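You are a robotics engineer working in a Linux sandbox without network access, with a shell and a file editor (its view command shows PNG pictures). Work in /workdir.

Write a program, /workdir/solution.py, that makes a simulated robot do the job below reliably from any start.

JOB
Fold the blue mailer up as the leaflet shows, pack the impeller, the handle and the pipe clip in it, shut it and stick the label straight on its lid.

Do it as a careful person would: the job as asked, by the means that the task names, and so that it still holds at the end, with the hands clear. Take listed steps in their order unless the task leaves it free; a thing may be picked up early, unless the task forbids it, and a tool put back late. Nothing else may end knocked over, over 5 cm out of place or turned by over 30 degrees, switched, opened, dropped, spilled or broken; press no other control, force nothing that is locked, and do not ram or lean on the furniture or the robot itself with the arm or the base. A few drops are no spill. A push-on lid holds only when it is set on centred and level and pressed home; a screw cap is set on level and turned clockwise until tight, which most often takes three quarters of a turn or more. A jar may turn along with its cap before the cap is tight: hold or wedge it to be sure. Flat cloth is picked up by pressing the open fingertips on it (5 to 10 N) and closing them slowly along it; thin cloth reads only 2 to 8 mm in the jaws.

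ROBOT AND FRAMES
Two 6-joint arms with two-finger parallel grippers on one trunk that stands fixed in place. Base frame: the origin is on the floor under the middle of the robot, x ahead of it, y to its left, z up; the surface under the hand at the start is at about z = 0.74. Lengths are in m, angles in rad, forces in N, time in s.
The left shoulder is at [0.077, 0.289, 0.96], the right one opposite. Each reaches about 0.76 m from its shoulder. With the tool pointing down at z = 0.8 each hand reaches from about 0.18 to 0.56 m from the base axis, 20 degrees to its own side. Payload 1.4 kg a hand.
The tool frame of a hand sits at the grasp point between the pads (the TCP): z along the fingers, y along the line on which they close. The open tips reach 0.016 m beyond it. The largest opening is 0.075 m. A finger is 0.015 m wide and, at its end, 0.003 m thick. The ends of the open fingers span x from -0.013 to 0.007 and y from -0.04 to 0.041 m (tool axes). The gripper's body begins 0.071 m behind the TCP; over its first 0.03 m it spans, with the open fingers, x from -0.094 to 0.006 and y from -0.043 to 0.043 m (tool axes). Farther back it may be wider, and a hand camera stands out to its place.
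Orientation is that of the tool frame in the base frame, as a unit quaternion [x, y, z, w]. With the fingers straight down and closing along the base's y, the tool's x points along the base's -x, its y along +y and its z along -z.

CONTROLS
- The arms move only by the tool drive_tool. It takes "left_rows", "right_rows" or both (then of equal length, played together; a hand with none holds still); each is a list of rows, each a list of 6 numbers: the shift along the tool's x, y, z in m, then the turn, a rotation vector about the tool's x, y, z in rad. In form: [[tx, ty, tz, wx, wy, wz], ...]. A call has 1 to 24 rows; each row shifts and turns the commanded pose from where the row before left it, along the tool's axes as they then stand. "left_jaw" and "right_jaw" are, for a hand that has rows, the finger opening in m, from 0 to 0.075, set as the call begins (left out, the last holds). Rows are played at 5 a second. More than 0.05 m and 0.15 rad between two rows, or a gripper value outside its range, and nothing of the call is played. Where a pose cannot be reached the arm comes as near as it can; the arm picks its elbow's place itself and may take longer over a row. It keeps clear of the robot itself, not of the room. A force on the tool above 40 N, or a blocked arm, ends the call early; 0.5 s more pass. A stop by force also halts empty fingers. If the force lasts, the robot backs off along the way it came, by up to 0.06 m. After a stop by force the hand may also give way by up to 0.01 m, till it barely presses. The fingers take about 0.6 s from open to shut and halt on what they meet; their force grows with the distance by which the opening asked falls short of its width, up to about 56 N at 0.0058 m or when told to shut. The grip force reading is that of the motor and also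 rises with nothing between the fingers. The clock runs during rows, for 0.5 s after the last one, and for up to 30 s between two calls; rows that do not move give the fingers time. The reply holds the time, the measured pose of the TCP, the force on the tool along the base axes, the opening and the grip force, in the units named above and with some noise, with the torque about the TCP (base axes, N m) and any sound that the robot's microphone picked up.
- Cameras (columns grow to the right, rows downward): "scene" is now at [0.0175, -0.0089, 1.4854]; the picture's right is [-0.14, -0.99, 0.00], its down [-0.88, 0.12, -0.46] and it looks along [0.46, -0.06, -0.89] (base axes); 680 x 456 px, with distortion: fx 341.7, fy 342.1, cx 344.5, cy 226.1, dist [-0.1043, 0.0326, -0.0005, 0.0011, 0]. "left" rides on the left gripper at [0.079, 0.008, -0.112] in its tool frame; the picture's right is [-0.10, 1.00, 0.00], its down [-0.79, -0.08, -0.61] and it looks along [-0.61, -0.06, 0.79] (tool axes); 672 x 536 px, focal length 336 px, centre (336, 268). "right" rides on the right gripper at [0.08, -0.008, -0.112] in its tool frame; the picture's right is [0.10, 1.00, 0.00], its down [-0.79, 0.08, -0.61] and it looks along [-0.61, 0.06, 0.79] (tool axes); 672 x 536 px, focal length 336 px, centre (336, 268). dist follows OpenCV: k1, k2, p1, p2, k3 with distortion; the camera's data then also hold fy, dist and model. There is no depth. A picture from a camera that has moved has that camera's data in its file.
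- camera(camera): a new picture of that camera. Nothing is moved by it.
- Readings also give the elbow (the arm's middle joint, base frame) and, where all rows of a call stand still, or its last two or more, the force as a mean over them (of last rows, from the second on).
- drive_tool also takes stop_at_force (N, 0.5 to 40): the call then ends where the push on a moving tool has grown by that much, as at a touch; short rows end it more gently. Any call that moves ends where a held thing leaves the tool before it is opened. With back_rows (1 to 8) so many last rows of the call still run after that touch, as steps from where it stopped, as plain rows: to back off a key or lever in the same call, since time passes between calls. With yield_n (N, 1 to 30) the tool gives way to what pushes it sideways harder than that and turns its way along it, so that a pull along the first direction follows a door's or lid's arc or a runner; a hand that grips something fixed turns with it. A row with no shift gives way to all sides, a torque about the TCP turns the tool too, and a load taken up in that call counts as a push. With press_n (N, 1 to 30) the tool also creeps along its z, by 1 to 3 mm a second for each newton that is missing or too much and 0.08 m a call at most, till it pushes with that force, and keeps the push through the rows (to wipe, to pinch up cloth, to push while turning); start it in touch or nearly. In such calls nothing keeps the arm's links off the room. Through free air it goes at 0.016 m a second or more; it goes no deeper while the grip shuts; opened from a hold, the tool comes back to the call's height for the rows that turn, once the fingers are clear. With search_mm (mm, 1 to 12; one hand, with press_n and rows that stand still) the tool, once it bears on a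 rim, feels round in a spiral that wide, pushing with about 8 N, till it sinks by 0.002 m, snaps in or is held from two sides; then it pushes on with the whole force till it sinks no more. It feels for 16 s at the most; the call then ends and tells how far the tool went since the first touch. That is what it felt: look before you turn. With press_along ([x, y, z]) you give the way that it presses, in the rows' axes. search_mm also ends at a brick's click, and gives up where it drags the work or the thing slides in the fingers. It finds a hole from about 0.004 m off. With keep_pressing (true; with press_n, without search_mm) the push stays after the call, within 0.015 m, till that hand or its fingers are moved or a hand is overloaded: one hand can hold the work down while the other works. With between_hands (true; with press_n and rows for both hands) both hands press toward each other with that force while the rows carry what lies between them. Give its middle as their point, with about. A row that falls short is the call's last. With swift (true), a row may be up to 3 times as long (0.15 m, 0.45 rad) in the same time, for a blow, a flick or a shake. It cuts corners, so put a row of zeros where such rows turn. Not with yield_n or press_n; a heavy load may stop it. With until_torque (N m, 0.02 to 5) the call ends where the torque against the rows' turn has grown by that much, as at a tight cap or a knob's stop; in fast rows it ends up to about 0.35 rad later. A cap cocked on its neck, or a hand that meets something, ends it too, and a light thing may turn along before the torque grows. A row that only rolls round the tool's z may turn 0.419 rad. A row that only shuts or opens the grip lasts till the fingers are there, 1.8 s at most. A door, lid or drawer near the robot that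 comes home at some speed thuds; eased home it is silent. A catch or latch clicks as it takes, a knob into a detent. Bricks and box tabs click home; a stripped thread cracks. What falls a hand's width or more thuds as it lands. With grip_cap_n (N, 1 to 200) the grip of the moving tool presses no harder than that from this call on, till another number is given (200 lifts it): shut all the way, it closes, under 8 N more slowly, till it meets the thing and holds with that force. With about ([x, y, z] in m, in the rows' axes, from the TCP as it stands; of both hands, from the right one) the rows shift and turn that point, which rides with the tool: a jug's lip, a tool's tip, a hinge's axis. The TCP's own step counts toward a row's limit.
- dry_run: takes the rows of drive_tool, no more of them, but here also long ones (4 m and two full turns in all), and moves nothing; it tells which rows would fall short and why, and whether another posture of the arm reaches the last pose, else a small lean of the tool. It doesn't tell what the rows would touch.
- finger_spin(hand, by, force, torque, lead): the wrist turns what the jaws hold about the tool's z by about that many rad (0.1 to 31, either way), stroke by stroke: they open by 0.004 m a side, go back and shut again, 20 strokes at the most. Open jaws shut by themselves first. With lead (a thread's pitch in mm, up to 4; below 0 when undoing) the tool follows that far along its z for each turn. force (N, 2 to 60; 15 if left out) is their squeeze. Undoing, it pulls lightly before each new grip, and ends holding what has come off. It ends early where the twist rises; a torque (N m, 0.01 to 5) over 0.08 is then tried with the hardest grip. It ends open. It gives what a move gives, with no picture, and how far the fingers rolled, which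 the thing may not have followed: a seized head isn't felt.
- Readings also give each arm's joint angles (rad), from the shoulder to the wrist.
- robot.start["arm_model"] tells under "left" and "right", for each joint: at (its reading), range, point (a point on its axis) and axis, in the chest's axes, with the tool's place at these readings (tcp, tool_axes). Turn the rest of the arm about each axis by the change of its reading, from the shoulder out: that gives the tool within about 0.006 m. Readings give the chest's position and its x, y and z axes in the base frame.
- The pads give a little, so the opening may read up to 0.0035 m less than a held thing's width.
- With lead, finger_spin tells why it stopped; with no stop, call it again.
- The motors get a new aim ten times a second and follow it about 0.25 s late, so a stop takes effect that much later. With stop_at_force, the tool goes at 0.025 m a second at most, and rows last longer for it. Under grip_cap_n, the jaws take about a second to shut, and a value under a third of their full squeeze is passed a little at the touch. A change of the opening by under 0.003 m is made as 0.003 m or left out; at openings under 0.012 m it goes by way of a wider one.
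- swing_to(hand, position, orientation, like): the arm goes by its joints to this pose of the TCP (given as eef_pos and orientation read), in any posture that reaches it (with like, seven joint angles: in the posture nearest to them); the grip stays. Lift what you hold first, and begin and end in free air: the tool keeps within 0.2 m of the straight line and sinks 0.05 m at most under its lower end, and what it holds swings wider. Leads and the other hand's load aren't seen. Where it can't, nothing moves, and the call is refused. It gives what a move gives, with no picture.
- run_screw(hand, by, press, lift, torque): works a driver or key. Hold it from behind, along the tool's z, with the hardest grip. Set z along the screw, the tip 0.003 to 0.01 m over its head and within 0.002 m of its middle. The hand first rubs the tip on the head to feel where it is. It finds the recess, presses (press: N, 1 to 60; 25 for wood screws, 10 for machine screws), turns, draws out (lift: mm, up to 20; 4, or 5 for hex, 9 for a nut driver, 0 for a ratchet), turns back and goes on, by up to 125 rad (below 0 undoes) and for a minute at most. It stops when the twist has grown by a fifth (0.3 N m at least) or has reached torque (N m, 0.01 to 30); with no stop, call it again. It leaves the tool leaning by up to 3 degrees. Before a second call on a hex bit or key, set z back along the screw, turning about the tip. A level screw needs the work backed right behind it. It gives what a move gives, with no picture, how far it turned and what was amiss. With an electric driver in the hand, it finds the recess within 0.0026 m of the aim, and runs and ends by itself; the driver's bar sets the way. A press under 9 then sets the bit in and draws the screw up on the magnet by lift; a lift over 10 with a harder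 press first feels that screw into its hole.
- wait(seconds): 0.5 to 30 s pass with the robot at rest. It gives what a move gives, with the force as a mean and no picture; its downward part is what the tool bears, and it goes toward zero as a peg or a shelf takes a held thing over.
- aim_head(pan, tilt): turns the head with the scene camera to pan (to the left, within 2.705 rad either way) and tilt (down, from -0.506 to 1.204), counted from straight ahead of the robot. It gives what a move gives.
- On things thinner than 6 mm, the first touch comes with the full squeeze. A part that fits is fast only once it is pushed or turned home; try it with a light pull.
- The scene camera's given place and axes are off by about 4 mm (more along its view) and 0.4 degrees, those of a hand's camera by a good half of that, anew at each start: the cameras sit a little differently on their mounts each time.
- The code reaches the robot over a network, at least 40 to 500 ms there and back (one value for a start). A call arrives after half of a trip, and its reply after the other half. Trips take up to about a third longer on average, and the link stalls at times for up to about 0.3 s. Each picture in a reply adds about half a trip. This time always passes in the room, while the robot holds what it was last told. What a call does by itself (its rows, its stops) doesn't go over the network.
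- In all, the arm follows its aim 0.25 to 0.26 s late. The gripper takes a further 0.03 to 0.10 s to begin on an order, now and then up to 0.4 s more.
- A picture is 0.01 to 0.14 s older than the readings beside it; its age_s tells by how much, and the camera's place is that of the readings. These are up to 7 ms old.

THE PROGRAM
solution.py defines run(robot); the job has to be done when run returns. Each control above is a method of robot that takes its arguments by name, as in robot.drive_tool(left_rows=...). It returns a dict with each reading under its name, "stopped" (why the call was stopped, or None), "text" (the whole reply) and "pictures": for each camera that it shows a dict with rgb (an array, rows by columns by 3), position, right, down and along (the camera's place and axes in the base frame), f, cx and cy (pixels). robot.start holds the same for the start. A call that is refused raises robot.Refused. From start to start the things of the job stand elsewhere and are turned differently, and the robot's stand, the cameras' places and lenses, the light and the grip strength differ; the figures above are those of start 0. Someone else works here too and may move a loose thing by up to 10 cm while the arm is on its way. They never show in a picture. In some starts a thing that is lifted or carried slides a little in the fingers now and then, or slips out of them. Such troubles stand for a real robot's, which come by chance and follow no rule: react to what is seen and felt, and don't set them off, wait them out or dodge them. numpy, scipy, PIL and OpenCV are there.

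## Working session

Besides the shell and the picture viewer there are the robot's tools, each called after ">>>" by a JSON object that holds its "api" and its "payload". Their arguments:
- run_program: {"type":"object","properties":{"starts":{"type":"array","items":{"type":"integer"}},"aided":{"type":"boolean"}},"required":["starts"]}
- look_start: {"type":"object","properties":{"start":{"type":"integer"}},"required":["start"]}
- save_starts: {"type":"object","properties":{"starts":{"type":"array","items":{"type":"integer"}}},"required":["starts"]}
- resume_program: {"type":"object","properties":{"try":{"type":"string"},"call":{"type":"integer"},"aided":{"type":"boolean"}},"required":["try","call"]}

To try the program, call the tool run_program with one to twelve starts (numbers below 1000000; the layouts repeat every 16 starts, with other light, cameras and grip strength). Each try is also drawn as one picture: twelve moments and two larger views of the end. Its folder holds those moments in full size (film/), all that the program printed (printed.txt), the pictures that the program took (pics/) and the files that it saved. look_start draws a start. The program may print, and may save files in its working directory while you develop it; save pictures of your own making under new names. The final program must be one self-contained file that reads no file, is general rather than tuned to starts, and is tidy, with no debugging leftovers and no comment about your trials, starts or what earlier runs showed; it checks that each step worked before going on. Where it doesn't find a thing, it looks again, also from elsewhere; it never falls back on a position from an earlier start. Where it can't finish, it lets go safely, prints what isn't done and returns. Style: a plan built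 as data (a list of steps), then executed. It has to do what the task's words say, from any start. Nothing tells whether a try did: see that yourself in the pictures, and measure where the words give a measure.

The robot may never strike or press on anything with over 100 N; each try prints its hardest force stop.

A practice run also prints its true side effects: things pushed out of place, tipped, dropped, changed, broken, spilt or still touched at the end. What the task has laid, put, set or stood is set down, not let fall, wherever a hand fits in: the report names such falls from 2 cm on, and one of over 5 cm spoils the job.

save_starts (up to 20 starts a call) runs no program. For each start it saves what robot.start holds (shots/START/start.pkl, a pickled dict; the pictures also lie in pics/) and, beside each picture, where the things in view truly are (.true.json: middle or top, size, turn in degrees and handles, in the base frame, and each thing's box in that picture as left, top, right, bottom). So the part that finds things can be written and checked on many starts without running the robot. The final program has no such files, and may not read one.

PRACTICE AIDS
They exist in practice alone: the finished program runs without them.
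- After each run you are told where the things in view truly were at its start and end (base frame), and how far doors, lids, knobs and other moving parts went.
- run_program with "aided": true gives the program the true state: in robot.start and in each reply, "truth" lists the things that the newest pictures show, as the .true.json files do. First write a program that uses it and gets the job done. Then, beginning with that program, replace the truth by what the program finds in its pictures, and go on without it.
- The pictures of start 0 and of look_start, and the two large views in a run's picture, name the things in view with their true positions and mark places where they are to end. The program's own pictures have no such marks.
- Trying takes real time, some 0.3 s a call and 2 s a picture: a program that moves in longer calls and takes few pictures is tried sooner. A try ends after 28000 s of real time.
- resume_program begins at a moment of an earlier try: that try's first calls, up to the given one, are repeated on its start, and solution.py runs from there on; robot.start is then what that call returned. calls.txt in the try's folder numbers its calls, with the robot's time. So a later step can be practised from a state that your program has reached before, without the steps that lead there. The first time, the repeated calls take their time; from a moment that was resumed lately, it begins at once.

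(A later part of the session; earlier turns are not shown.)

```bash
sed -n '/#### 13/,$p' /tmp/o.txt | sed -n '/move_on/,$p' | grep -v "^==.*\(step_back\|let_\|hold_wall\)" | cut -c1-120
```

```text
== 11 move_on @200
stroke left 12 [ 0. 122. 3.] [ 0. -5. -8.7] to [420. 75.1] -0 #200 
 end [-15.1 1.4 -1.7] #206 box(385,65,-13) e(-64,-43,13) back=80
shoved #211 box(385,65,-13) e(-3,3,1) 
stroke left 4 [ -69. -205. 0.] [ 0. -2.6 -9.7] to [406.3 61.6] -0 #211 
 end [-5.2 3. -0. ] #218 box(402,60,-1) e(-20,8,-11) 
shoved #223 box(402,60,-1) e(-3,3,0) 
stroke left 12 [ 0. 122. 3.] [ 5. 0. -8.7] to [420. 75.2] -1 #223 
 end [-16.4 -2.3 -0.3] #229 box(414,65,-2) e(-15,-1,1) 
shoved #233 box(415,65,-3) e(-3,5,1) 
== 12 raise_front right @233
over #253 r:[-32.7 -37.5 47.3] j3.2/10 box(435,59,-4) e(-24,0,2) front=96
 measure front likely 55 -> 55.8+-0.5 true 54.7 #256 box(426,59,-3) e(-3,5,0) front=55
== 13 hold_front right @256
held #266 r:[-55.5 -22.7 36.8] j2.1/58 box(428,62,-4) e(-3,4,1) back=70 front=84
== 14 right_back left @266
 measure back likely 86 -> 87.3+-1.0 true 87.2 #277 back=87
== 15 fold_ear left back @277
 measure left back ear likely 86 -> 84.8+-0.6 true 84.0 #297 lbe=84
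== 16 fold_ear left front @297
 measure left front ear likely 86 -> 84.3+-0.9 true 83.2 #316 box(430,61,-4) e(-4,4,-0) lfe=83
== 17 right_back left @316
 measure back likely 86 -> 87.4+-0.7 true 87.7 #328 box(430,61,-4) e(-5,4,0) back=88 front=85 lid=2
== 18 curl_wall left 137 18 @328
== 19 wipe_wall left @340
== 20 lock_wall left @354 l-res [-20.7 29.9 -28.4 -45.6 12.2 -29.4]
press 20 #357 l:[12.2 75.9 11.2] j8.8/33 lbe=90 lfe=90 li=104 lt=76
 !! 358 ['heard: click, click']
eased #359 l:[11.8 75.1 9.2] j13.0/1 back=88 li=87 lt=92
wall held #362 l:[13.2 76.7 16.9] j9.2/17 box(430,54,-5,t1) e(-6,7,1) front=86
== 23 make_way @366
carried #369 l:[11.5 85. 13.2] j9.1/16 box(395,187,-4) e(-6,4,1) 
carried #372 l:[11.2 85.7 13.2] j9.1/17 box(407,196,0) e(-5,5,1) 
== 24 fold_ear right back @372 l-res [ -4.2 25. -6.5 -45.7 6.3 2. ]
 measure right back ear likely 84 -> 91.0+-1.0 true 89.1 #391 rbe=89
== 25 fold_ear right front @391
 measure right front ear likely 85 -> 87.3+-1.1 true 87.8 #411 box(410,197,2) e(-7,8,1) rfe=88
== 26 curl_wall right 90 15 @411 r-res [ -0.4 41.1 -49.9 28.2 13.1 12.5]
== 27 wipe_wall right @423 l-res [ -1.4 16. -15.7 -43.2 14.3 -22.7]
 !! 428 ['stopped in row 6 (right hand): the held thing left the tool; the commanded pose is now the measured one']
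 !! 434 ['stopped in row 2 (right hand): the held thing left the tool; the commanded pose is now the measured one']
== 28 lock_wall right @441
press 20 #444 r:[ 14. -82.9 16.7] j8.8/37 
 !! 445 ['heard: click, click']
eased #446 r:[ 13.8 -82. 14.6] j13.0/1 ri=87 rt=93
== 31 carry_box left 0.41 0.06 @450
carried #453 l:[ 8.7 80.8 11.1] j9.1/17 box(418,53,-2) e(-3,4,1) 
== 34 pack impeller @461
 packed True 0.63 T[-16. -30. 11.] y-109 t0 e[9.1 4.1] #484 box(418,58,-3) e(-3,3,1) 
== 35 pack handle @485
 packed True 0.85 T[32. 2. 11.] y-94 t0 e[-3.7 3.1] #512 box(419,58,-3) e(-5,3,1) 
== 36 pack pipe clip @513
 packed True 0.72 T[-12. 38. 11.] y89 t0 e[-2.1 3.2] #538 box(419,57,-3) e(-5,3,1) 
== 37 grip_wall left @539
wall gripped #546 l:[-22.3 80.9 51.3] j9.0/34 box(418,53,-3) e(-4,8,1) back=89
== 38 fold_tuck right @548
 look551 right 44/73 jump 6 agree 0.84
level #556 r:[ 32. -46.3 184.1] j2.1/58 box(420,53,-2,t2) e(-5,7,1) lid=-3 tuck=94
 measure tuck likely 52 -> 53.1+-0.8 true ? #563 box(419,54,-3) e(-3,4,1) lid=-1
== 39 fold_wing right @563
 measure right wing likely 53 -> 18.8+-2.0 true 12.1 #582 box(412,53,-6) e(-3,4,1) back=91 lid=7 rw=12 tuck=43
 measure right wing likely 97 -> 90.4+-1.6 true 91.4 #604 box(416,54,-4) e(-4,3,1) back=89 lid=5 rw=91
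== 41 grip_wall right @607
wall gripped #614 r:[-22.8 -84.8 49.5] j9.2/19 box(416,56,-4) e(-3,3,1) 
== 42 fold_wing left @616
 measure left wing likely 93 -> 93.6+-1.8 true 93.0 #636 box(419,53,-4) e(-3,4,0) lw=93 lid=5
== 44 park right @639
== 45 shut_lid left @640
roof 6 70 56 [ 2.8 -0.8 6.5] #647 l:[ 30.8 1.1 180.3] j56.2/0 box(418,53,-5) e(-5,5,1) lid=10 tuck=74
roof 14 85 56 [ 2.3 -1.2 2.2] #649 l:[ 18.5 0.6 178.9] j56.0/0 back=91 lid=15 tuck=70
roof 22 98 47 [ 4.2 -2. -1.8] #651 l:[ 0.2 1.1 158.9] j47.1/0 lid=23 tuck=86
roof 30 110 49 [10.5 -3.6 0.8] #653 l:[-11.6 2. 129.5] j47.2/1 box(422,51,-5) e(-9,7,1) lid=35 tuck=102
roof 40 118 47 [ 8.6 -2.3 -1.9] #655 l:[ -3.3 -2. 123.4] j47.2/0 box(434,48,-5) e(-21,10,1) lid=41
roof 50 120 47 [ 5.9 -0.2 -4.8] #657 l:[ -7.7 -3.1 110.7] j47.2/1 box(439,47,-5) e(-26,11,1) lid=51
roof 58 119 47 [ 5.6 0.9 -3. ] #659 l:[-16.7 -1.8 94.1] j46.5/2 box(445,46,-5) e(-32,12,1) lid=66 tuck=85
roof 66 116 44 [ 5.6 1.6 -1.3] #661 l:[-23.3 -1.1 86.6] j43.3/0 lid=72 tuck=73
down 71 [ 1.9 -0.2 2.4] #663 l:[-21.9 3.4 84.1] j43.4/0 box(447,47,-5) e(-34,11,1) lid=76 tuck=59
down 77 [-0.8 -2.4 3.7] #665 l:[-33.1 4. 82.7] j57.5/0 box(440,48,-4) e(-27,10,0) 
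down 84 [-2.8 -1.8 0.2] #667 l:[-39.4 -0.9 82.1] j65.7/0 box(436,47,-4) e(-23,11,0) 
down 91 [-4. -1.3 -0.3] #669 l:[-41.6 -0.7 68.8] j65.5/0 front=90 lid=86 tuck=51
down 94 [-5.1 -0.9 -2.1] #671 l:[-41.7 -0.6 67.4] j65.4/0 tuck=47
 measure lid likely 86 -> 24.3+-1.8 true 54.3 #674 lid=54 tuck=50
 look679 scene 136/353 jump 6 agree 0.83
== 47 shove 0.42 0.0 30 (25, 6) @680
stroke left 0 [84. 72. 50.] [ 0. -2.6 -9.7] to [379. 44.3] 19 #680 
 look683 left 74/164 jump 4 agree 0.99
 end [6.2 0.7 6.8] #687 box(388,42,14) e(44,10,-18) lid=52
shoved #691 box(387,42,14) e(-2,5,1) 
stroke left 0 [-84. -72. 50.] [ 0. 0. -10.] to [417.9 61. ] 30 #691 
 end [-1.5 2.6 -0. ] #697 box(418,63,25) e(-33,-15,-10) tuck=59
shoved #702 box(417,68,23) e(10,13,1) 
stroke left 0 [-42. 116. 50.] [ 0. 0. -10.] to [444.1 48.2] 30 #702 
 end [-1. 1. 4.9] #708 box(433,31,30) e(-5,50,-6) 
shoved #712 box(433,31,30) e(7,13,1) 
== 48 find_label @712
== 49 take_label @713
pinch 9.0 corner 1 rise 30 30 z [10. 0. 0.] x [ 0. 10. -0.] #713 
 label 1.00 [ 1.7 0.7 -1.2] [-0.8 -0.4 -1. ] #715 
 label 0.94 [-3.9 -0.5 2.8] [-0. 0.4 -0.6] #718 
== 50 lay_label @731
 miss 0.95 [ 9.5 -0.4 -5.6] -0.4 [ 1. 34.4 -0.1] L[ 28. -18. 92.] yaw-2 t35 z[0.805, 0.859] f[0.573, -0.4, 0.777] #737 l
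 miss 0.97 [ 2.7 -2.1 -1. ] -0.0 [ 0.6 30.3 0.1] L[ 19. -20. 93.] yaw-2 t31 z[0.809, 0.857] f[0.573, -0.4, 0.777] #741 
 miss 0.96 [ 1. 1. -0.6] 0.0 [ 0.3 28.9 0.1] L[ 17. -17. 93.] yaw-2 t29 z[0.81, 0.856] f[0.573, -0.4, 0.777] #745 lid=64
 miss 0.90 [ 2.5 0.2 -0.4] -0.3 [-0. 17.8 -0.3] L[ 16. -17. 87.] yaw0 t18 z[0.81, 0.844] f[0.573, -0.4, 0.777] #748 box(
out L[ 13. -17. 74.] yaw0 t3 z[0.811, 0.818] f[0.573, -0.4, 0.777] #757 r:[-81.5 24.1 105.1] j12.0/0 l:[25.2 7.1 68
== 51 press_label @764
 miss 0.43 [-2.2 -2. 7.5] -0.0 [-2.5 1.8 -0.1] L[ 22. -16. 96.] yaw0 t35 z[0.809, 0.863] f[0.573, -0.4, 0.777] #766 lid=
 miss 0.06 [-14.6 1.6 0.5] -0.7 [-0.4 0.2 -0.7] L[ 22. -17. 97.] yaw0 t36 z[0.809, 0.864] f[0.573, -0.4, 0.777] #807 
The mailer is folded, packed, shut and labelled.
END 51 809
```

```bash
cd /workdir/src; wc -l *.py; cat a_geom.py b_arm.py
```

```text
    90 a_geom.py
   165 b_arm.py
    94 c_model.py
   381 d_track.py
   172 d_xfind.py
   173 e_rig.py
   508 f_fold.py
   203 g_parts.py
   138 g_shove.py
   119 h_shut.py
   145 i_label.py
   147 j_plan.py
     9 mk.py
    82 mock.py
    16 rect.py
    19 sh.py
   110 z_dev.py
  2571 total
"""Fold the blue mailer, pack the three parts, shut it and stick the label on its lid."""
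from contextlib import suppress
from functools import partial
from itertools import product

import cv2
import numpy as np
from scipy.ndimage import map_coordinates
from scipy.spatial.distance import cdist
from scipy.spatial.transform import Rotation

DEG = np.pi / 180
MM = 0.001
TABLE = 0.74
UP = np.array([0, 0, 1.0])
HANDS = ("left", "right")
SIGN = {"left": 1, "right": -1}
OTHER = {"left": "right", "right": "left"}


class Trouble(Exception):
    """A step did not go as it should."""


class Slipped(Trouble):
    """Something left the fingers during a move."""


# ---------------------------------------------------------------- poses

def turn(vector):
    return cv2.Rodrigues(np.array(vector, float))[0]


def turn_of(matrix):
    return Rotation.from_matrix(matrix[:3, :3]).as_rotvec()


def about(axis, degrees):
    return turn(np.eye(3)["xyz".index(axis)] * degrees * DEG)


def pose(place=(0, 0, 0), axes=np.eye(3)):
    out = np.eye(4)
    out[:3, :3], out[:3, 3] = axes, place
    return out


def inverse(m):
    return pose(-m[:3, :3].T @ m[:3, 3], m[:3, :3].T)


def carry(m, points):
    return points @ m[:3, :3].T + m[:3, 3]


def pivot(point, vector):
    return pose(point, turn(vector)) @ pose(-point)


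def aim(hand, heading=0, lean=0, side=0):
    """Tool axes, mirrored for the left hand. At zero the fingers point down and close along y.

    heading turns the hand inward, lean points the fingers along the heading, side points them
    across it (inward at heading 0). Degrees."""
    s = -SIGN[hand]
    return about("z", s * heading) @ about("x", s * side) @ about("y", -lean) @ np.diag([-1.0, 1, -1])


def between(a, b, step, swing):
    """Poses from a (left out) to b, at most step metres and swing radians apart."""
    shift, spin = b[:3, 3] - a[:3, 3], turn_of(a[:3, :3].T @ b[:3, :3])
    n = int(max(1, np.ceil(np.linalg.norm(shift) / step), np.ceil(np.linalg.norm(spin) / swing)))
    return [pose(a[:3, 3] + shift * k / n, a[:3, :3] @ turn(spin * k / n)) for k in range(1, n + 1)]


def off_by(a, b):
    """How far two poses are apart over the table, in millimetres and degrees."""
    change = inverse(b) @ a
    return np.linalg.norm(change[:2, 3]) / MM, abs(turn_of(change)[2]) / DEG


def sin(degrees):
    return np.sin(degrees * DEG)


def cos(degrees):
    return np.cos(degrees * DEG)


# ---------------------------------------------------------------- arms

JOINTS = [0, 1, 3, 4, 5, 6]
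CHEST = np.array([0, 0, 0.96])
TIP = pose((0.002, 0, 0.016))
PALM = pose((0.006, 0, -0.068))
STIFFNESS = np.array([80, 80, 80, 10, 10, 10.0])
LAG_UP = np.array([5.7, 15, 12, 8, 9.5, 11.5]) * 1e-3
LAG_DOWN = np.array([-5.7, -21, -14, -13, -10.5, -10.5]) * 1e-3
MOST_GIVE = 0.135
STRAIGHT_ELBOW = 0.3
LEVER = np.array([0.35, 0.4, 0.4, 0.24, 0.18, 0.05])
FINGER = ((0.017, (-0.004, 0.008), (0, 0.004)), (-0.055, (-0.094, 0.009), (0, 0.025)))
HAND = np.array([(x, y, -0.078, 0.013) for x in (-0.083, -0.057, -0.031, -0.005) for y in (-0.032, 0, 0.032)]
                + [(-0.044, 0, -0.115, 0.032), (0.085, 0, -0.122, 0.033), (0.03, 0, -0.125, 0.015)])
PLINTH = np.array([0.16, 0.848])


class Arm:
    """Kinematics of one arm, and the commands that make up for its soft, rubbing joints."""

    def __init__(self, hand, start):
        model = start["arm_model"][hand]
        self.hand = hand
        self.home = np.array(model["at"])[JOINTS]
        self.limits = np.array(model["range"])[JOINTS]
        self.limits[2, 0] = STRAIGHT_ELBOW
        self.points = np.array(model["point"])[JOINTS] + CHEST
        self.axes = np.array(model["axis"])[JOINTS]
        self.axes /= np.linalg.norm(self.axes, axis=1)[:, None]
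        u, _, v = np.linalg.svd(np.array(model["tool_axes"]).T)
        self.tool = pose(np.array(model["tcp"]) + CHEST, u @ v)
        self.offset = np.zeros(6)
        self.lag_up, self.lag_down = LAG_UP.copy(), LAG_DOWN.copy()
        self.read(start)
        self.resync()

    def resync(self):
        self.sent, self.wanted = self.q.copy(), self.q.copy()
        self.way, self.load = np.zeros(6), np.zeros(6)

    def chain(self, q):
        """The TCP's pose, and a point and the axis of each joint."""
        m, points, axes = np.eye(4), [], []
        for point, axis, angle in zip(self.points, self.axes, q - self.home):
            points.append(carry(m, point))
            axes.append(m[:3, :3] @ axis)
            m = m @ pivot(point, axis * angle)
        return m @ self.tool, np.array(points), np.array(axes)

    def jacobian(self, q, at=np.eye(4)):
        m, points, axes = self.chain(q)
        m = m @ at
        return m, np.vstack([np.cross(axes, m[:3, 3] - points).T, axes.T])

    def read(self, reply):
        q = np.array(reply[self.hand + "_joint angles"])[JOINTS]
        m, jac = self.jacobian(q)
        miss = reply[self.hand + "_eef_pos"] - m[:3, 3]
        self.q = q + jac[:3].T @ np.linalg.solve(jac[:3] @ jac[:3].T + 0.03 * np.eye(3), miss)
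        self.force = np.array(reply[self.hand + "_force"])
        self.jaw = reply[self.hand + "_gripper_width"]
        self.squeeze = reply[self.hand + "_grasp_force"]

    @property
    def tip(self):
        """Where the fingertips truly are."""
        return self.chain(self.q + self.offset)[0] @ TIP

    @property
    def goal(self):
        """Where the fingertips were last meant to be."""
        return self.chain(self.wanted + self.offset)[0] @ TIP

    def solve(self, target, q):
        """Joint readings near q that put the fingertips at target, or None. At a joint's end the tool leans a little."""
        low, high = (self.limits + [0.06, -0.06]).T
        for k in range(50):
            weight = np.repeat([1, 0.2 if k < 12 else 0.015], 3)
            m, jac = self.jacobian(q + self.offset, TIP)
            miss = np.r_[target[:3, 3] - m[:3, 3], turn_of(target[:3, :3] @ m[:3, :3].T)]
            if np.linalg.norm(weight * miss) < 3e-5 and k < 12:
                return q
            jac, free = weight[:, None] * jac, np.ones(6)
            for _ in range(2):
                step = np.linalg.solve((jac * free).T @ (jac * free) + 1e-5 * np.eye(6), (jac * free).T @ (weight * miss))
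                free *= ~(((q <= low) & (step < 0)) | ((q >= high) & (step > 0)))
            if k > 12 and np.abs(step).max() < 1e-3:
                break
            q = np.clip(q + step * min(1, 0.4 / np.abs(step).max()), low, high)
        return q if np.linalg.norm(miss[:3]) < 1.5 * MM and np.linalg.norm(miss[3:]) < 16 * DEG else None

    def posture(self, target, q=None):
        """Joint readings that put the fingertips exactly at target, found from q or else from scratch, or None."""
        out = target[:3, 3] - self.points[0]
        guesses = [(-SIGN[self.hand] * np.arctan2(out[1], out[0]), 0.5, 1.5, 1.0, 1.57, roll) for roll in (0, 1.4, -1.4)]
        weight = np.repeat([1, 0.2], 3)
        for q in np.array(guesses if q is None else [q]):
            last = np.inf
            for k in range(25):
                m, jac = self.jacobian(q + self.offset, TIP)
                miss, jac = weight * np.r_[(target - m)[:3, 3], turn_of(target @ inverse(m))], weight[:, None] * jac
                if np.linalg.norm(miss) < 3e-4:
                    return q
                if k > 4 and np.linalg.norm(miss) > 0.9 * last:
                    break
                step, last = np.linalg.solve(jac.T @ jac + 1e-4 * np.eye(6), jac.T @ miss), np.linalg.norm(miss)
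                q = np.clip(q + step * min(1, 0.6 / np.abs(step).max()), *(self.limits + [0.06, -0.06]).T)
        return None

    def commands(self, path, forces, contact=TIP):
        """Joint commands that take the fingertips along the path while the hand pushes with the given forces."""
        q, way, out = self.wanted, self.way, []
        for target, force in zip(path, forces):
            before, q = q, self.solve(target, q)
            if q is None:
                raise Trouble(f"the {self.hand} hand can't reach {np.round(target[:3, 3], 3).tolist()}")
            way = np.where(np.abs(q - before) > 4e-4, np.sign(q - before), way)
            lag = (self.lag_up * (1 + way) + self.lag_down * (1 - way)) / 2
            jac = self.jacobian(q, contact)[1][:3]
            load = jac.T @ force / STIFFNESS
            load /= max(1, np.linalg.norm(jac @ load) / MOST_GIVE)
            out.append(np.clip(q + lag + load, *(self.limits + [0.02, -0.02]).T))
        self.wanted, self.way, self.load = q, way, load
        return out

    def learn(self, before):
        """Note how far each joint trailed, and turn back those that ran too far."""
        lag, miss = self.sent - self.load - self.q, self.wanted - self.q
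        slid = (miss * self.way > 0) | ((self.q - before) * self.way > 0.0015)
        up = np.clip(lag, LAG_UP - 0.012, LAG_UP + 0.015)
        down = np.clip(lag, LAG_DOWN - 0.015, LAG_DOWN + 0.012)
        self.lag_up = np.where(slid & (self.way > 0), up, self.lag_up)
        self.lag_down = np.where(slid & (self.way < 0), down, self.lag_down)
        self.way = np.where(np.abs(miss) * LEVER > 0.0004, np.sign(miss), self.way)

    def step(self, a, b):
        m = inverse(self.chain(a)[0]) @ self.chain(b)[0]
        return np.r_[m[:3, 3], turn_of(m)]

    def balls(self, q, jaw):
        """Middles and radii of balls that stand for the arm and the hand, but for the fingertips."""
        m, points, axes = self.chain(q + self.offset)
        fingers = [(0.004 - k * 1.25 * d, s * (jaw / 2 + 0.2 * d), 0.016 - d, 0.003 + 0.07 * d)
                   for d in (0.025, 0.04, 0.055, 0.07) for k in (0, 0.33, 0.67, 1) for s in (1, -1)]
        hand = np.vstack([fingers, HAND])
        links = [np.linspace(a, b, n) for a, b, n in zip(points[1:], points[2:], (6, 8, 3, 3))]
        links = np.vstack(links + [points[k] + np.outer((1, -1), axes[k]) * 0.027 for k in (3, 4)])
        return np.vstack([carry(m, hand[:, :3]), links]), np.r_[hand[:, 3], np.full(len(links), 0.037)]

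    def hulls(self):
        """Corner points of the convex parts of the hand and the arm."""
        m, points, _ = self.chain(self.q + self.offset)
        parts = [[(x, s * (self.jaw / 2 + y), z) for z, xs, ys in FINGER for x in xs for y in ys] for s in (1, -1)]
        half = max(0.046, self.jaw / 2 + 0.026)
        parts.append([(x, y, z) for x in (-0.094, 0.01) for y in (-half, half) for z in (-0.1, -0.053)])
        parts = [carry(m, np.array(part)) for part in parts]
        ball = np.array([(x, y, z) for x in (-1, 1) for y in (-1, 1) for z in (-1, 1)]) * 0.033
        ends = [carry(m, np.array([-0.044, 0, -0.1])), *points[:0:-1]]
        parts += [np.vstack([a + ball, b + ball]) for a, b in zip(ends, ends[1:])]
        lens = carry(m, np.array([0.085, 0, -0.12]))
        return parts, np.vstack([lens + 0.7 * ball, ends[0] + 0.5 * ball])
```

```bash
cd /workdir/src; cat c_model.py e_rig.py
```

```text
# ---------------------------------------------------------------- the mailer

CARD = 3 * MM
LID_TOP = 69.5


def die_line():
    """Each panel of the flat blank: parent, a point and the axis of its crease, outline.

    Millimetres; x runs from the front wall to the lid, y to the left. The outline begins with the
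    crease to the parent."""
    panels = {
        "base": (None, None, None, [(-56.5, -88.4), (56.5, -88.4), (56.5, 88.4), (-56.5, 88.4)]),
        "front": ("base", (-56.5, 0), (0, 1), [(-56.5, -85), (-56.5, 85), (-124, 85), (-124, -85)]),
        "back": ("base", (56.5, 0), (0, -1), [(56.5, 85), (56.5, -85), (124.5, -85), (124.5, 85)]),
        "lid": ("back", (124.5, 0), (0, -1), [(124.5, 77.5), (124.5, -77.5), (234.3, -77.5), (234.3, 77.5)]),
        "tuck": ("lid", (234.3, 0), (0, -1), [(234.3, 72.6), (234.3, -72.6), (276, -72.6), (290, -66.7),
                                              (295.8, -52.6), (295.8, 52.6), (290, 66.7), (276, 72.6)]),
    }
    ear = [(60, 85), (121, 85), (121, 111), (106, 137), (60, 137)]
    sided = {
        "outer": ("base", [(-58, 88.4), (58, 88.4), (58, 156.5), (-58, 156.5)]),
        "top": ("{} outer", [(-54, 156.5), (54, 156.5), (54, 163.2), (-54, 163.2)]),
        "inner": ("{} top", [(-53.7, 163.2), (53.7, 163.2), (51, 228.5), (-51, 228.5)]),
        "front ear": ("front", [(-x, y) for x, y in ear]),
        "back ear": ("back", ear),
        "wing": ("lid", [(126, 77.5), (226.6, 77.5), (207, 135.7), (172, 135.7), (153, 122), (137, 102)]),
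    }
    for side, s in SIGN.items():
        for name, (parent, outline) in sided.items():
            panels[f"{side} {name}"] = (parent.format(side), (0, s * outline[0][1]), (s, 0),
                                        [(x, s * y) for x, y in outline])
    return panels


class Panel:
    def __init__(self, name, parent, point, axis, outline):
        self.name, self.parent = name, parent
        if parent:
            self.point, self.axis = np.r_[point, 0] * MM, np.r_[axis, 0.0]
        self.corners = np.c_[outline, np.zeros(len(outline))] * MM
        sides = np.roll(self.corners, -1, 0) - self.corners
        self.normals = np.cross(sides, (0, 0, 1)) / np.linalg.norm(sides, axis=1)[:, None]
        self.normals *= np.sign((self.corners[0] - self.corners.mean(0)) @ self.normals[0])
        self.reach = (self.normals * self.corners).sum(1)
        rim = []
        for k, (corner, side) in enumerate(zip(self.corners, sides)):
            n = max(1, int(np.linalg.norm(side) / 0.004))
            rim += [(*(corner + side * (i + 0.5) / n), *self.normals[k]) for i in range(n)]
        self.rim = np.array(rim)


PANELS = {name: Panel(name, *data) for name, data in die_line().items()}
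CREASES = list(PANELS)[1:]


def rim_points():
    """Points along all outlines: place, outward normal, panel, whether the card is cut there."""
    rim = np.vstack([p.rim for p in PANELS.values()])
    owner = np.concatenate([np.full(len(p.rim), k) for k, p in enumerate(PANELS.values())])
    beyond = rim[:, :3] + rim[:, 3:] * 0.5 * MM
    cut = ~np.any([(beyond @ p.normals.T < p.reach).all(1) for p in PANELS.values()], 0)
    keep = ~((rim[:, 0] < -0.12) & (np.abs(rim[:, 1]) < 0.013))
    keep &= ~((np.abs(rim[:, 1]) > 0.228) & (np.abs(np.abs(rim[:, 0]) - 0.029) < 0.012))
    return rim[keep, :3], rim[keep, 3:], owner[keep], cut[keep]


def hangs_on(name, crease):
    return name is not None and (name == crease or hangs_on(PANELS[name].parent, crease))


RIM, RIM_OUT, RIM_PANEL, RIM_CUT = rim_points()
RIM_MOVED = np.array([[hangs_on(name, crease) for crease in CREASES] for name in PANELS])[RIM_PANEL]


def panel_poses(frame, angles):
    poses = {"base": frame @ pose((0, 0, CARD / 2))}
    for name, angle in zip(CREASES, angles):
        panel = PANELS[name]
        poses[name] = poses[panel.parent] @ pivot(panel.point, panel.axis * angle)
    return poses


def first_hit(poses, eye, points):
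    """Where the rays from the eye through the points first meet the card (1 is at the point)."""
    nearest = np.full(len(points), np.inf)
    for name, m in poses.items():
        panel, origin, rays = PANELS[name], (eye - m[:3, 3]) @ m[:3, :3], (points - eye) @ m[:3, :3]
        t = (np.copysign(CARD / 2, origin[2]) - origin[2]) / (rays[:, 2] + 1e-12)
        inside = ((origin + t[:, None] * rays) @ panel.normals.T < panel.reach).all(1) & (t > 0)
        nearest = np.where(inside, np.minimum(nearest, t), nearest)
    return nearest


# ---------------------------------------------------------------- the robot

class Rig:
    """The robot's controls in terms of true fingertip poses, and what is known of the scene."""

    def __init__(self, robot):
        self.robot = robot
        self.arms = {hand: Arm(hand, robot.start) for hand in HANDS}
        self.mailer = Tracker(self.arms)
        self.parts, self.label = make_parts(), make_label()
        self.clicks = 0
        self.taken_from = self.pinch = None

    def call(self, control, **arguments):
        try:
            reply = getattr(self.robot, control)(**arguments)
        except self.robot.Refused as refusal:
            for arm in self.arms.values():
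                arm.resync()
            raise Trouble(f"{control} was refused: {refusal}") from None
        self.clicks += sum(line.count("click") for line in reply["text"].split("\n") if line.startswith("heard"))
        if "left_joint angles" in reply:
            for arm in self.arms.values():
                arm.read(reply)
            self.mailer.follow_holder()
        return reply

    def wait(self, seconds):
        self.call("wait", seconds=float(seconds))

    def picture(self, camera):
        view = View(camera, self.call("camera", camera=camera)["pictures"][camera])
        self.mailer.prepare(view)
        return view

    def look(self, camera):
        """Fit the mailer to a new picture. Where that surprises, make sure that nobody has moved it."""
        mailer, view = self.mailer, self.picture(camera)
        kept, frame = (mailer.x.copy(), mailer.cov.copy()), mailer.frame
        centre = carry(inverse(view.pose), frame[:3, 3])
        _, match = mailer.update(view)
        jump = np.linalg.norm(carry(view.pose, centre) - mailer.frame[:3, 3])
        self.odd=(jump,mailer.agreement(view),match.sum(),len(match))
        if not mailer.holder and (jump > 0.025 or mailer.agreement(view) < 0.8 or match.sum() < 0.45 * len(match)):
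            mailer.x, mailer.cov = kept
            self.find_again(0.06, 15)
            if off_by(frame, mailer.frame)[0] > 20:
                raise Trouble("the mailer has been moved")
            mailer.update(view)

    def find_again(self, reach, swing):
        """Search the mailer round the place where it should be, so many metres and degrees either way."""
        x, y, yaw = (self.mailer.x[PLACE] + np.outer((-1, 0, 1), (reach, reach, swing * DEG))).T
        if self.mailer.relocate(self.picture("scene"), x, y, yaw / DEG) < 0.8:
            raise Trouble("the mailer isn't where it should be")

    def measure(self, name, likely, low, high, *cameras):
        """A crease's angle in degrees, from the first of the cameras that sees its panel well."""
        self.mailer.expect(name, likely, 10)
        for camera in cameras:
            if self.mailer.find(self.picture(camera), name, low, high) >= 8 and self.mailer.doubt(name) < 2:
                return self.mailer.angle(name)
        return None

    def spot(self, hand, x, y, z, *attitude):
        """A pose in the mailer's frame, with y counted toward the hand's own side."""
        return self.at(x, SIGN[hand] * y, z, aim(hand, *attitude))

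    def at(self, x, y, z, axes):
        """A pose given in the mailer's frame, in millimetres."""
        return self.mailer.frame @ pose(np.array([x, y, z]) * MM, axes)

    def along(self, x, y, z):
        return self.mailer.frame[:3, :3] @ np.array([x, y, z], float)

    def where(self, hand):
        """The fingertips in the mailer's frame, in millimetres."""
        return carry(inverse(self.mailer.frame), self.arms[hand].tip[:3, 3]) / MM

    def room(self, hand, path, jaw, *obstacles):
        """How much room (m) the arm has along a path, to its joints' ends, the robot and the obstacles.

        Each obstacle gives its distances from points while the hand is at the k-th pose.
        Returns the least room up to each pose."""
        arm, other, q, least, out = self.arms[hand], self.arms[OTHER[hand]], None, 0.03, []
        theirs, their_radii = other.balls(other.wanted, other.jaw)
        for k, target in enumerate(path):
            q = arm.posture(target, q)
            if q is None:
                break
            middles, radii = arm.balls(q, jaw * MM)
            plinth = np.linalg.norm(np.maximum(middles[:, ::2] - PLINTH, 0), axis=1) - 0.012
            gaps = [plinth, (cdist(middles, theirs) - their_radii).min(1) - 0.012, middles[:, 2] - TABLE + 0.01]
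            gaps += [obstacle(middles, k) for obstacle in obstacles]
            least = min(least, np.min(gaps - radii), np.abs(arm.limits.T - q).min() / 10 - 0.006)
            out.append(least)
            if least < 0:
                break
        return np.array(out + [-1] * (len(path) - len(out)))

    def travel(self, hand, target, **options):
        """Go to a pose by the joints."""
        arm = self.arms[hand]
        q = arm.posture(target)
        if q is None:
            raise Trouble(f"the {hand} hand can't reach {np.round(target[:3, 3], 3).tolist()}")
        steps = np.linspace(arm.wanted, q, 2 + int(np.abs(q - arm.wanted).max() / 0.1))[1:]
        self.move(hand, [arm.chain(k + arm.offset)[0] @ TIP for k in steps], step=60, swing=12, **options)

    def play(self, commands, rest, options):
        """Send joint commands to the arms as rows, followed by rest rows that stand still."""
        rows = {hand: [] for hand in commands}
        for k in range(max(map(len, commands.values())) + rest):
            ends = {hand: (self.arms[hand].sent, qs[min(k, len(qs) - 1)]) for hand, qs in commands.items()}
            steps = [self.arms[hand].step(*ends[hand]) for hand in ends]
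            n = 1 + int(max(max(np.linalg.norm(s[:3]) / 0.045, np.linalg.norm(s[3:]) / 0.135) for s in steps))
            for hand, (a, b) in ends.items():
                qs = np.linspace(a, b, n + 1)
                rows[hand] += [self.arms[hand].step(*pair).tolist() for pair in zip(qs, qs[1:])]
                self.arms[hand].sent = b
        for k in range(0, len(rows[hand]), 24):
            reply = self.call("drive_tool", **{hand + "_rows": rows[hand][k:k + 24] for hand in rows}, **options)
            if reply["stopped"] or "out of reach" in reply["text"]:
                for hand in rows:
                    self.arms[hand].resync()
                if reply["stopped"] and len(rows) == 1:
                    idle = self.arms[OTHER[hand]]
                    kept, idle.sent = idle.sent, idle.q.copy()
                    self.play({idle.hand: [kept]}, 1, {})
                kind = Slipped if "left the tool" in reply["text"] else Trouble
                raise kind(f"the move was cut short: {reply['stopped'] or 'out of reach'}")

    def rebase(self, hand):
        """Give the arm its command anew as a pose, so that no error of the rows before lives on."""
        arm = self.arms[hand]
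        arm.resync()
        tool = arm.chain(arm.q)[0]
        self.call("swing_to", hand=hand, position=tool[:3, 3].tolist(), like=np.insert(arm.q, 2, 0).tolist(),
                  orientation=Rotation.from_matrix(tool[:3, :3]).as_quat().tolist())

    def move(self, hand, targets, force=(0, 0, 0), step=25, swing=6, jaw=None, settle=0, rest=2, contact=TIP,
             loaded=False, **options):
        """Take the fingertips through the targets, step mm and swing degrees a row.

        force is the push of the fingertips (one, or one for each target); settle is how often a
        remaining miss is corrected. Unless the hand is loaded, card that leaves the fingers is no trouble."""
        arm = self.arms[hand]
        targets = targets if isinstance(targets, list) else [targets]
        path, forces = [arm.goal], []
        for target, push in zip(targets, np.broadcast_to(force, (len(targets), 3))):
            piece = between(path[-1], target, step * MM, swing * DEG)
            path += piece
            forces += [push] * len(piece)
        if jaw is not None:
            options[hand + "_jaw"] = jaw * MM
        before, path = arm.q, path[1:]
        for again in (True, True, True, False):
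            try:
                self.play({hand: arm.commands(path, forces, contact)}, rest, options)
                break
            except Slipped:
                if loaded or not again:
                    raise
                k = np.argmin([np.linalg.norm((place - arm.tip)[:3, 3]) for place in path])
                path, forces = path[k:], forces[k:]
        for _ in range(settle):
            if np.linalg.norm((arm.tip - path[-1])[:3, 3]) < 0.9 * MM:
                break
            arm.learn(before)
            before = arm.q
            self.play({hand: arm.commands(path[-1:], forces[-1:])}, 1, {})
```

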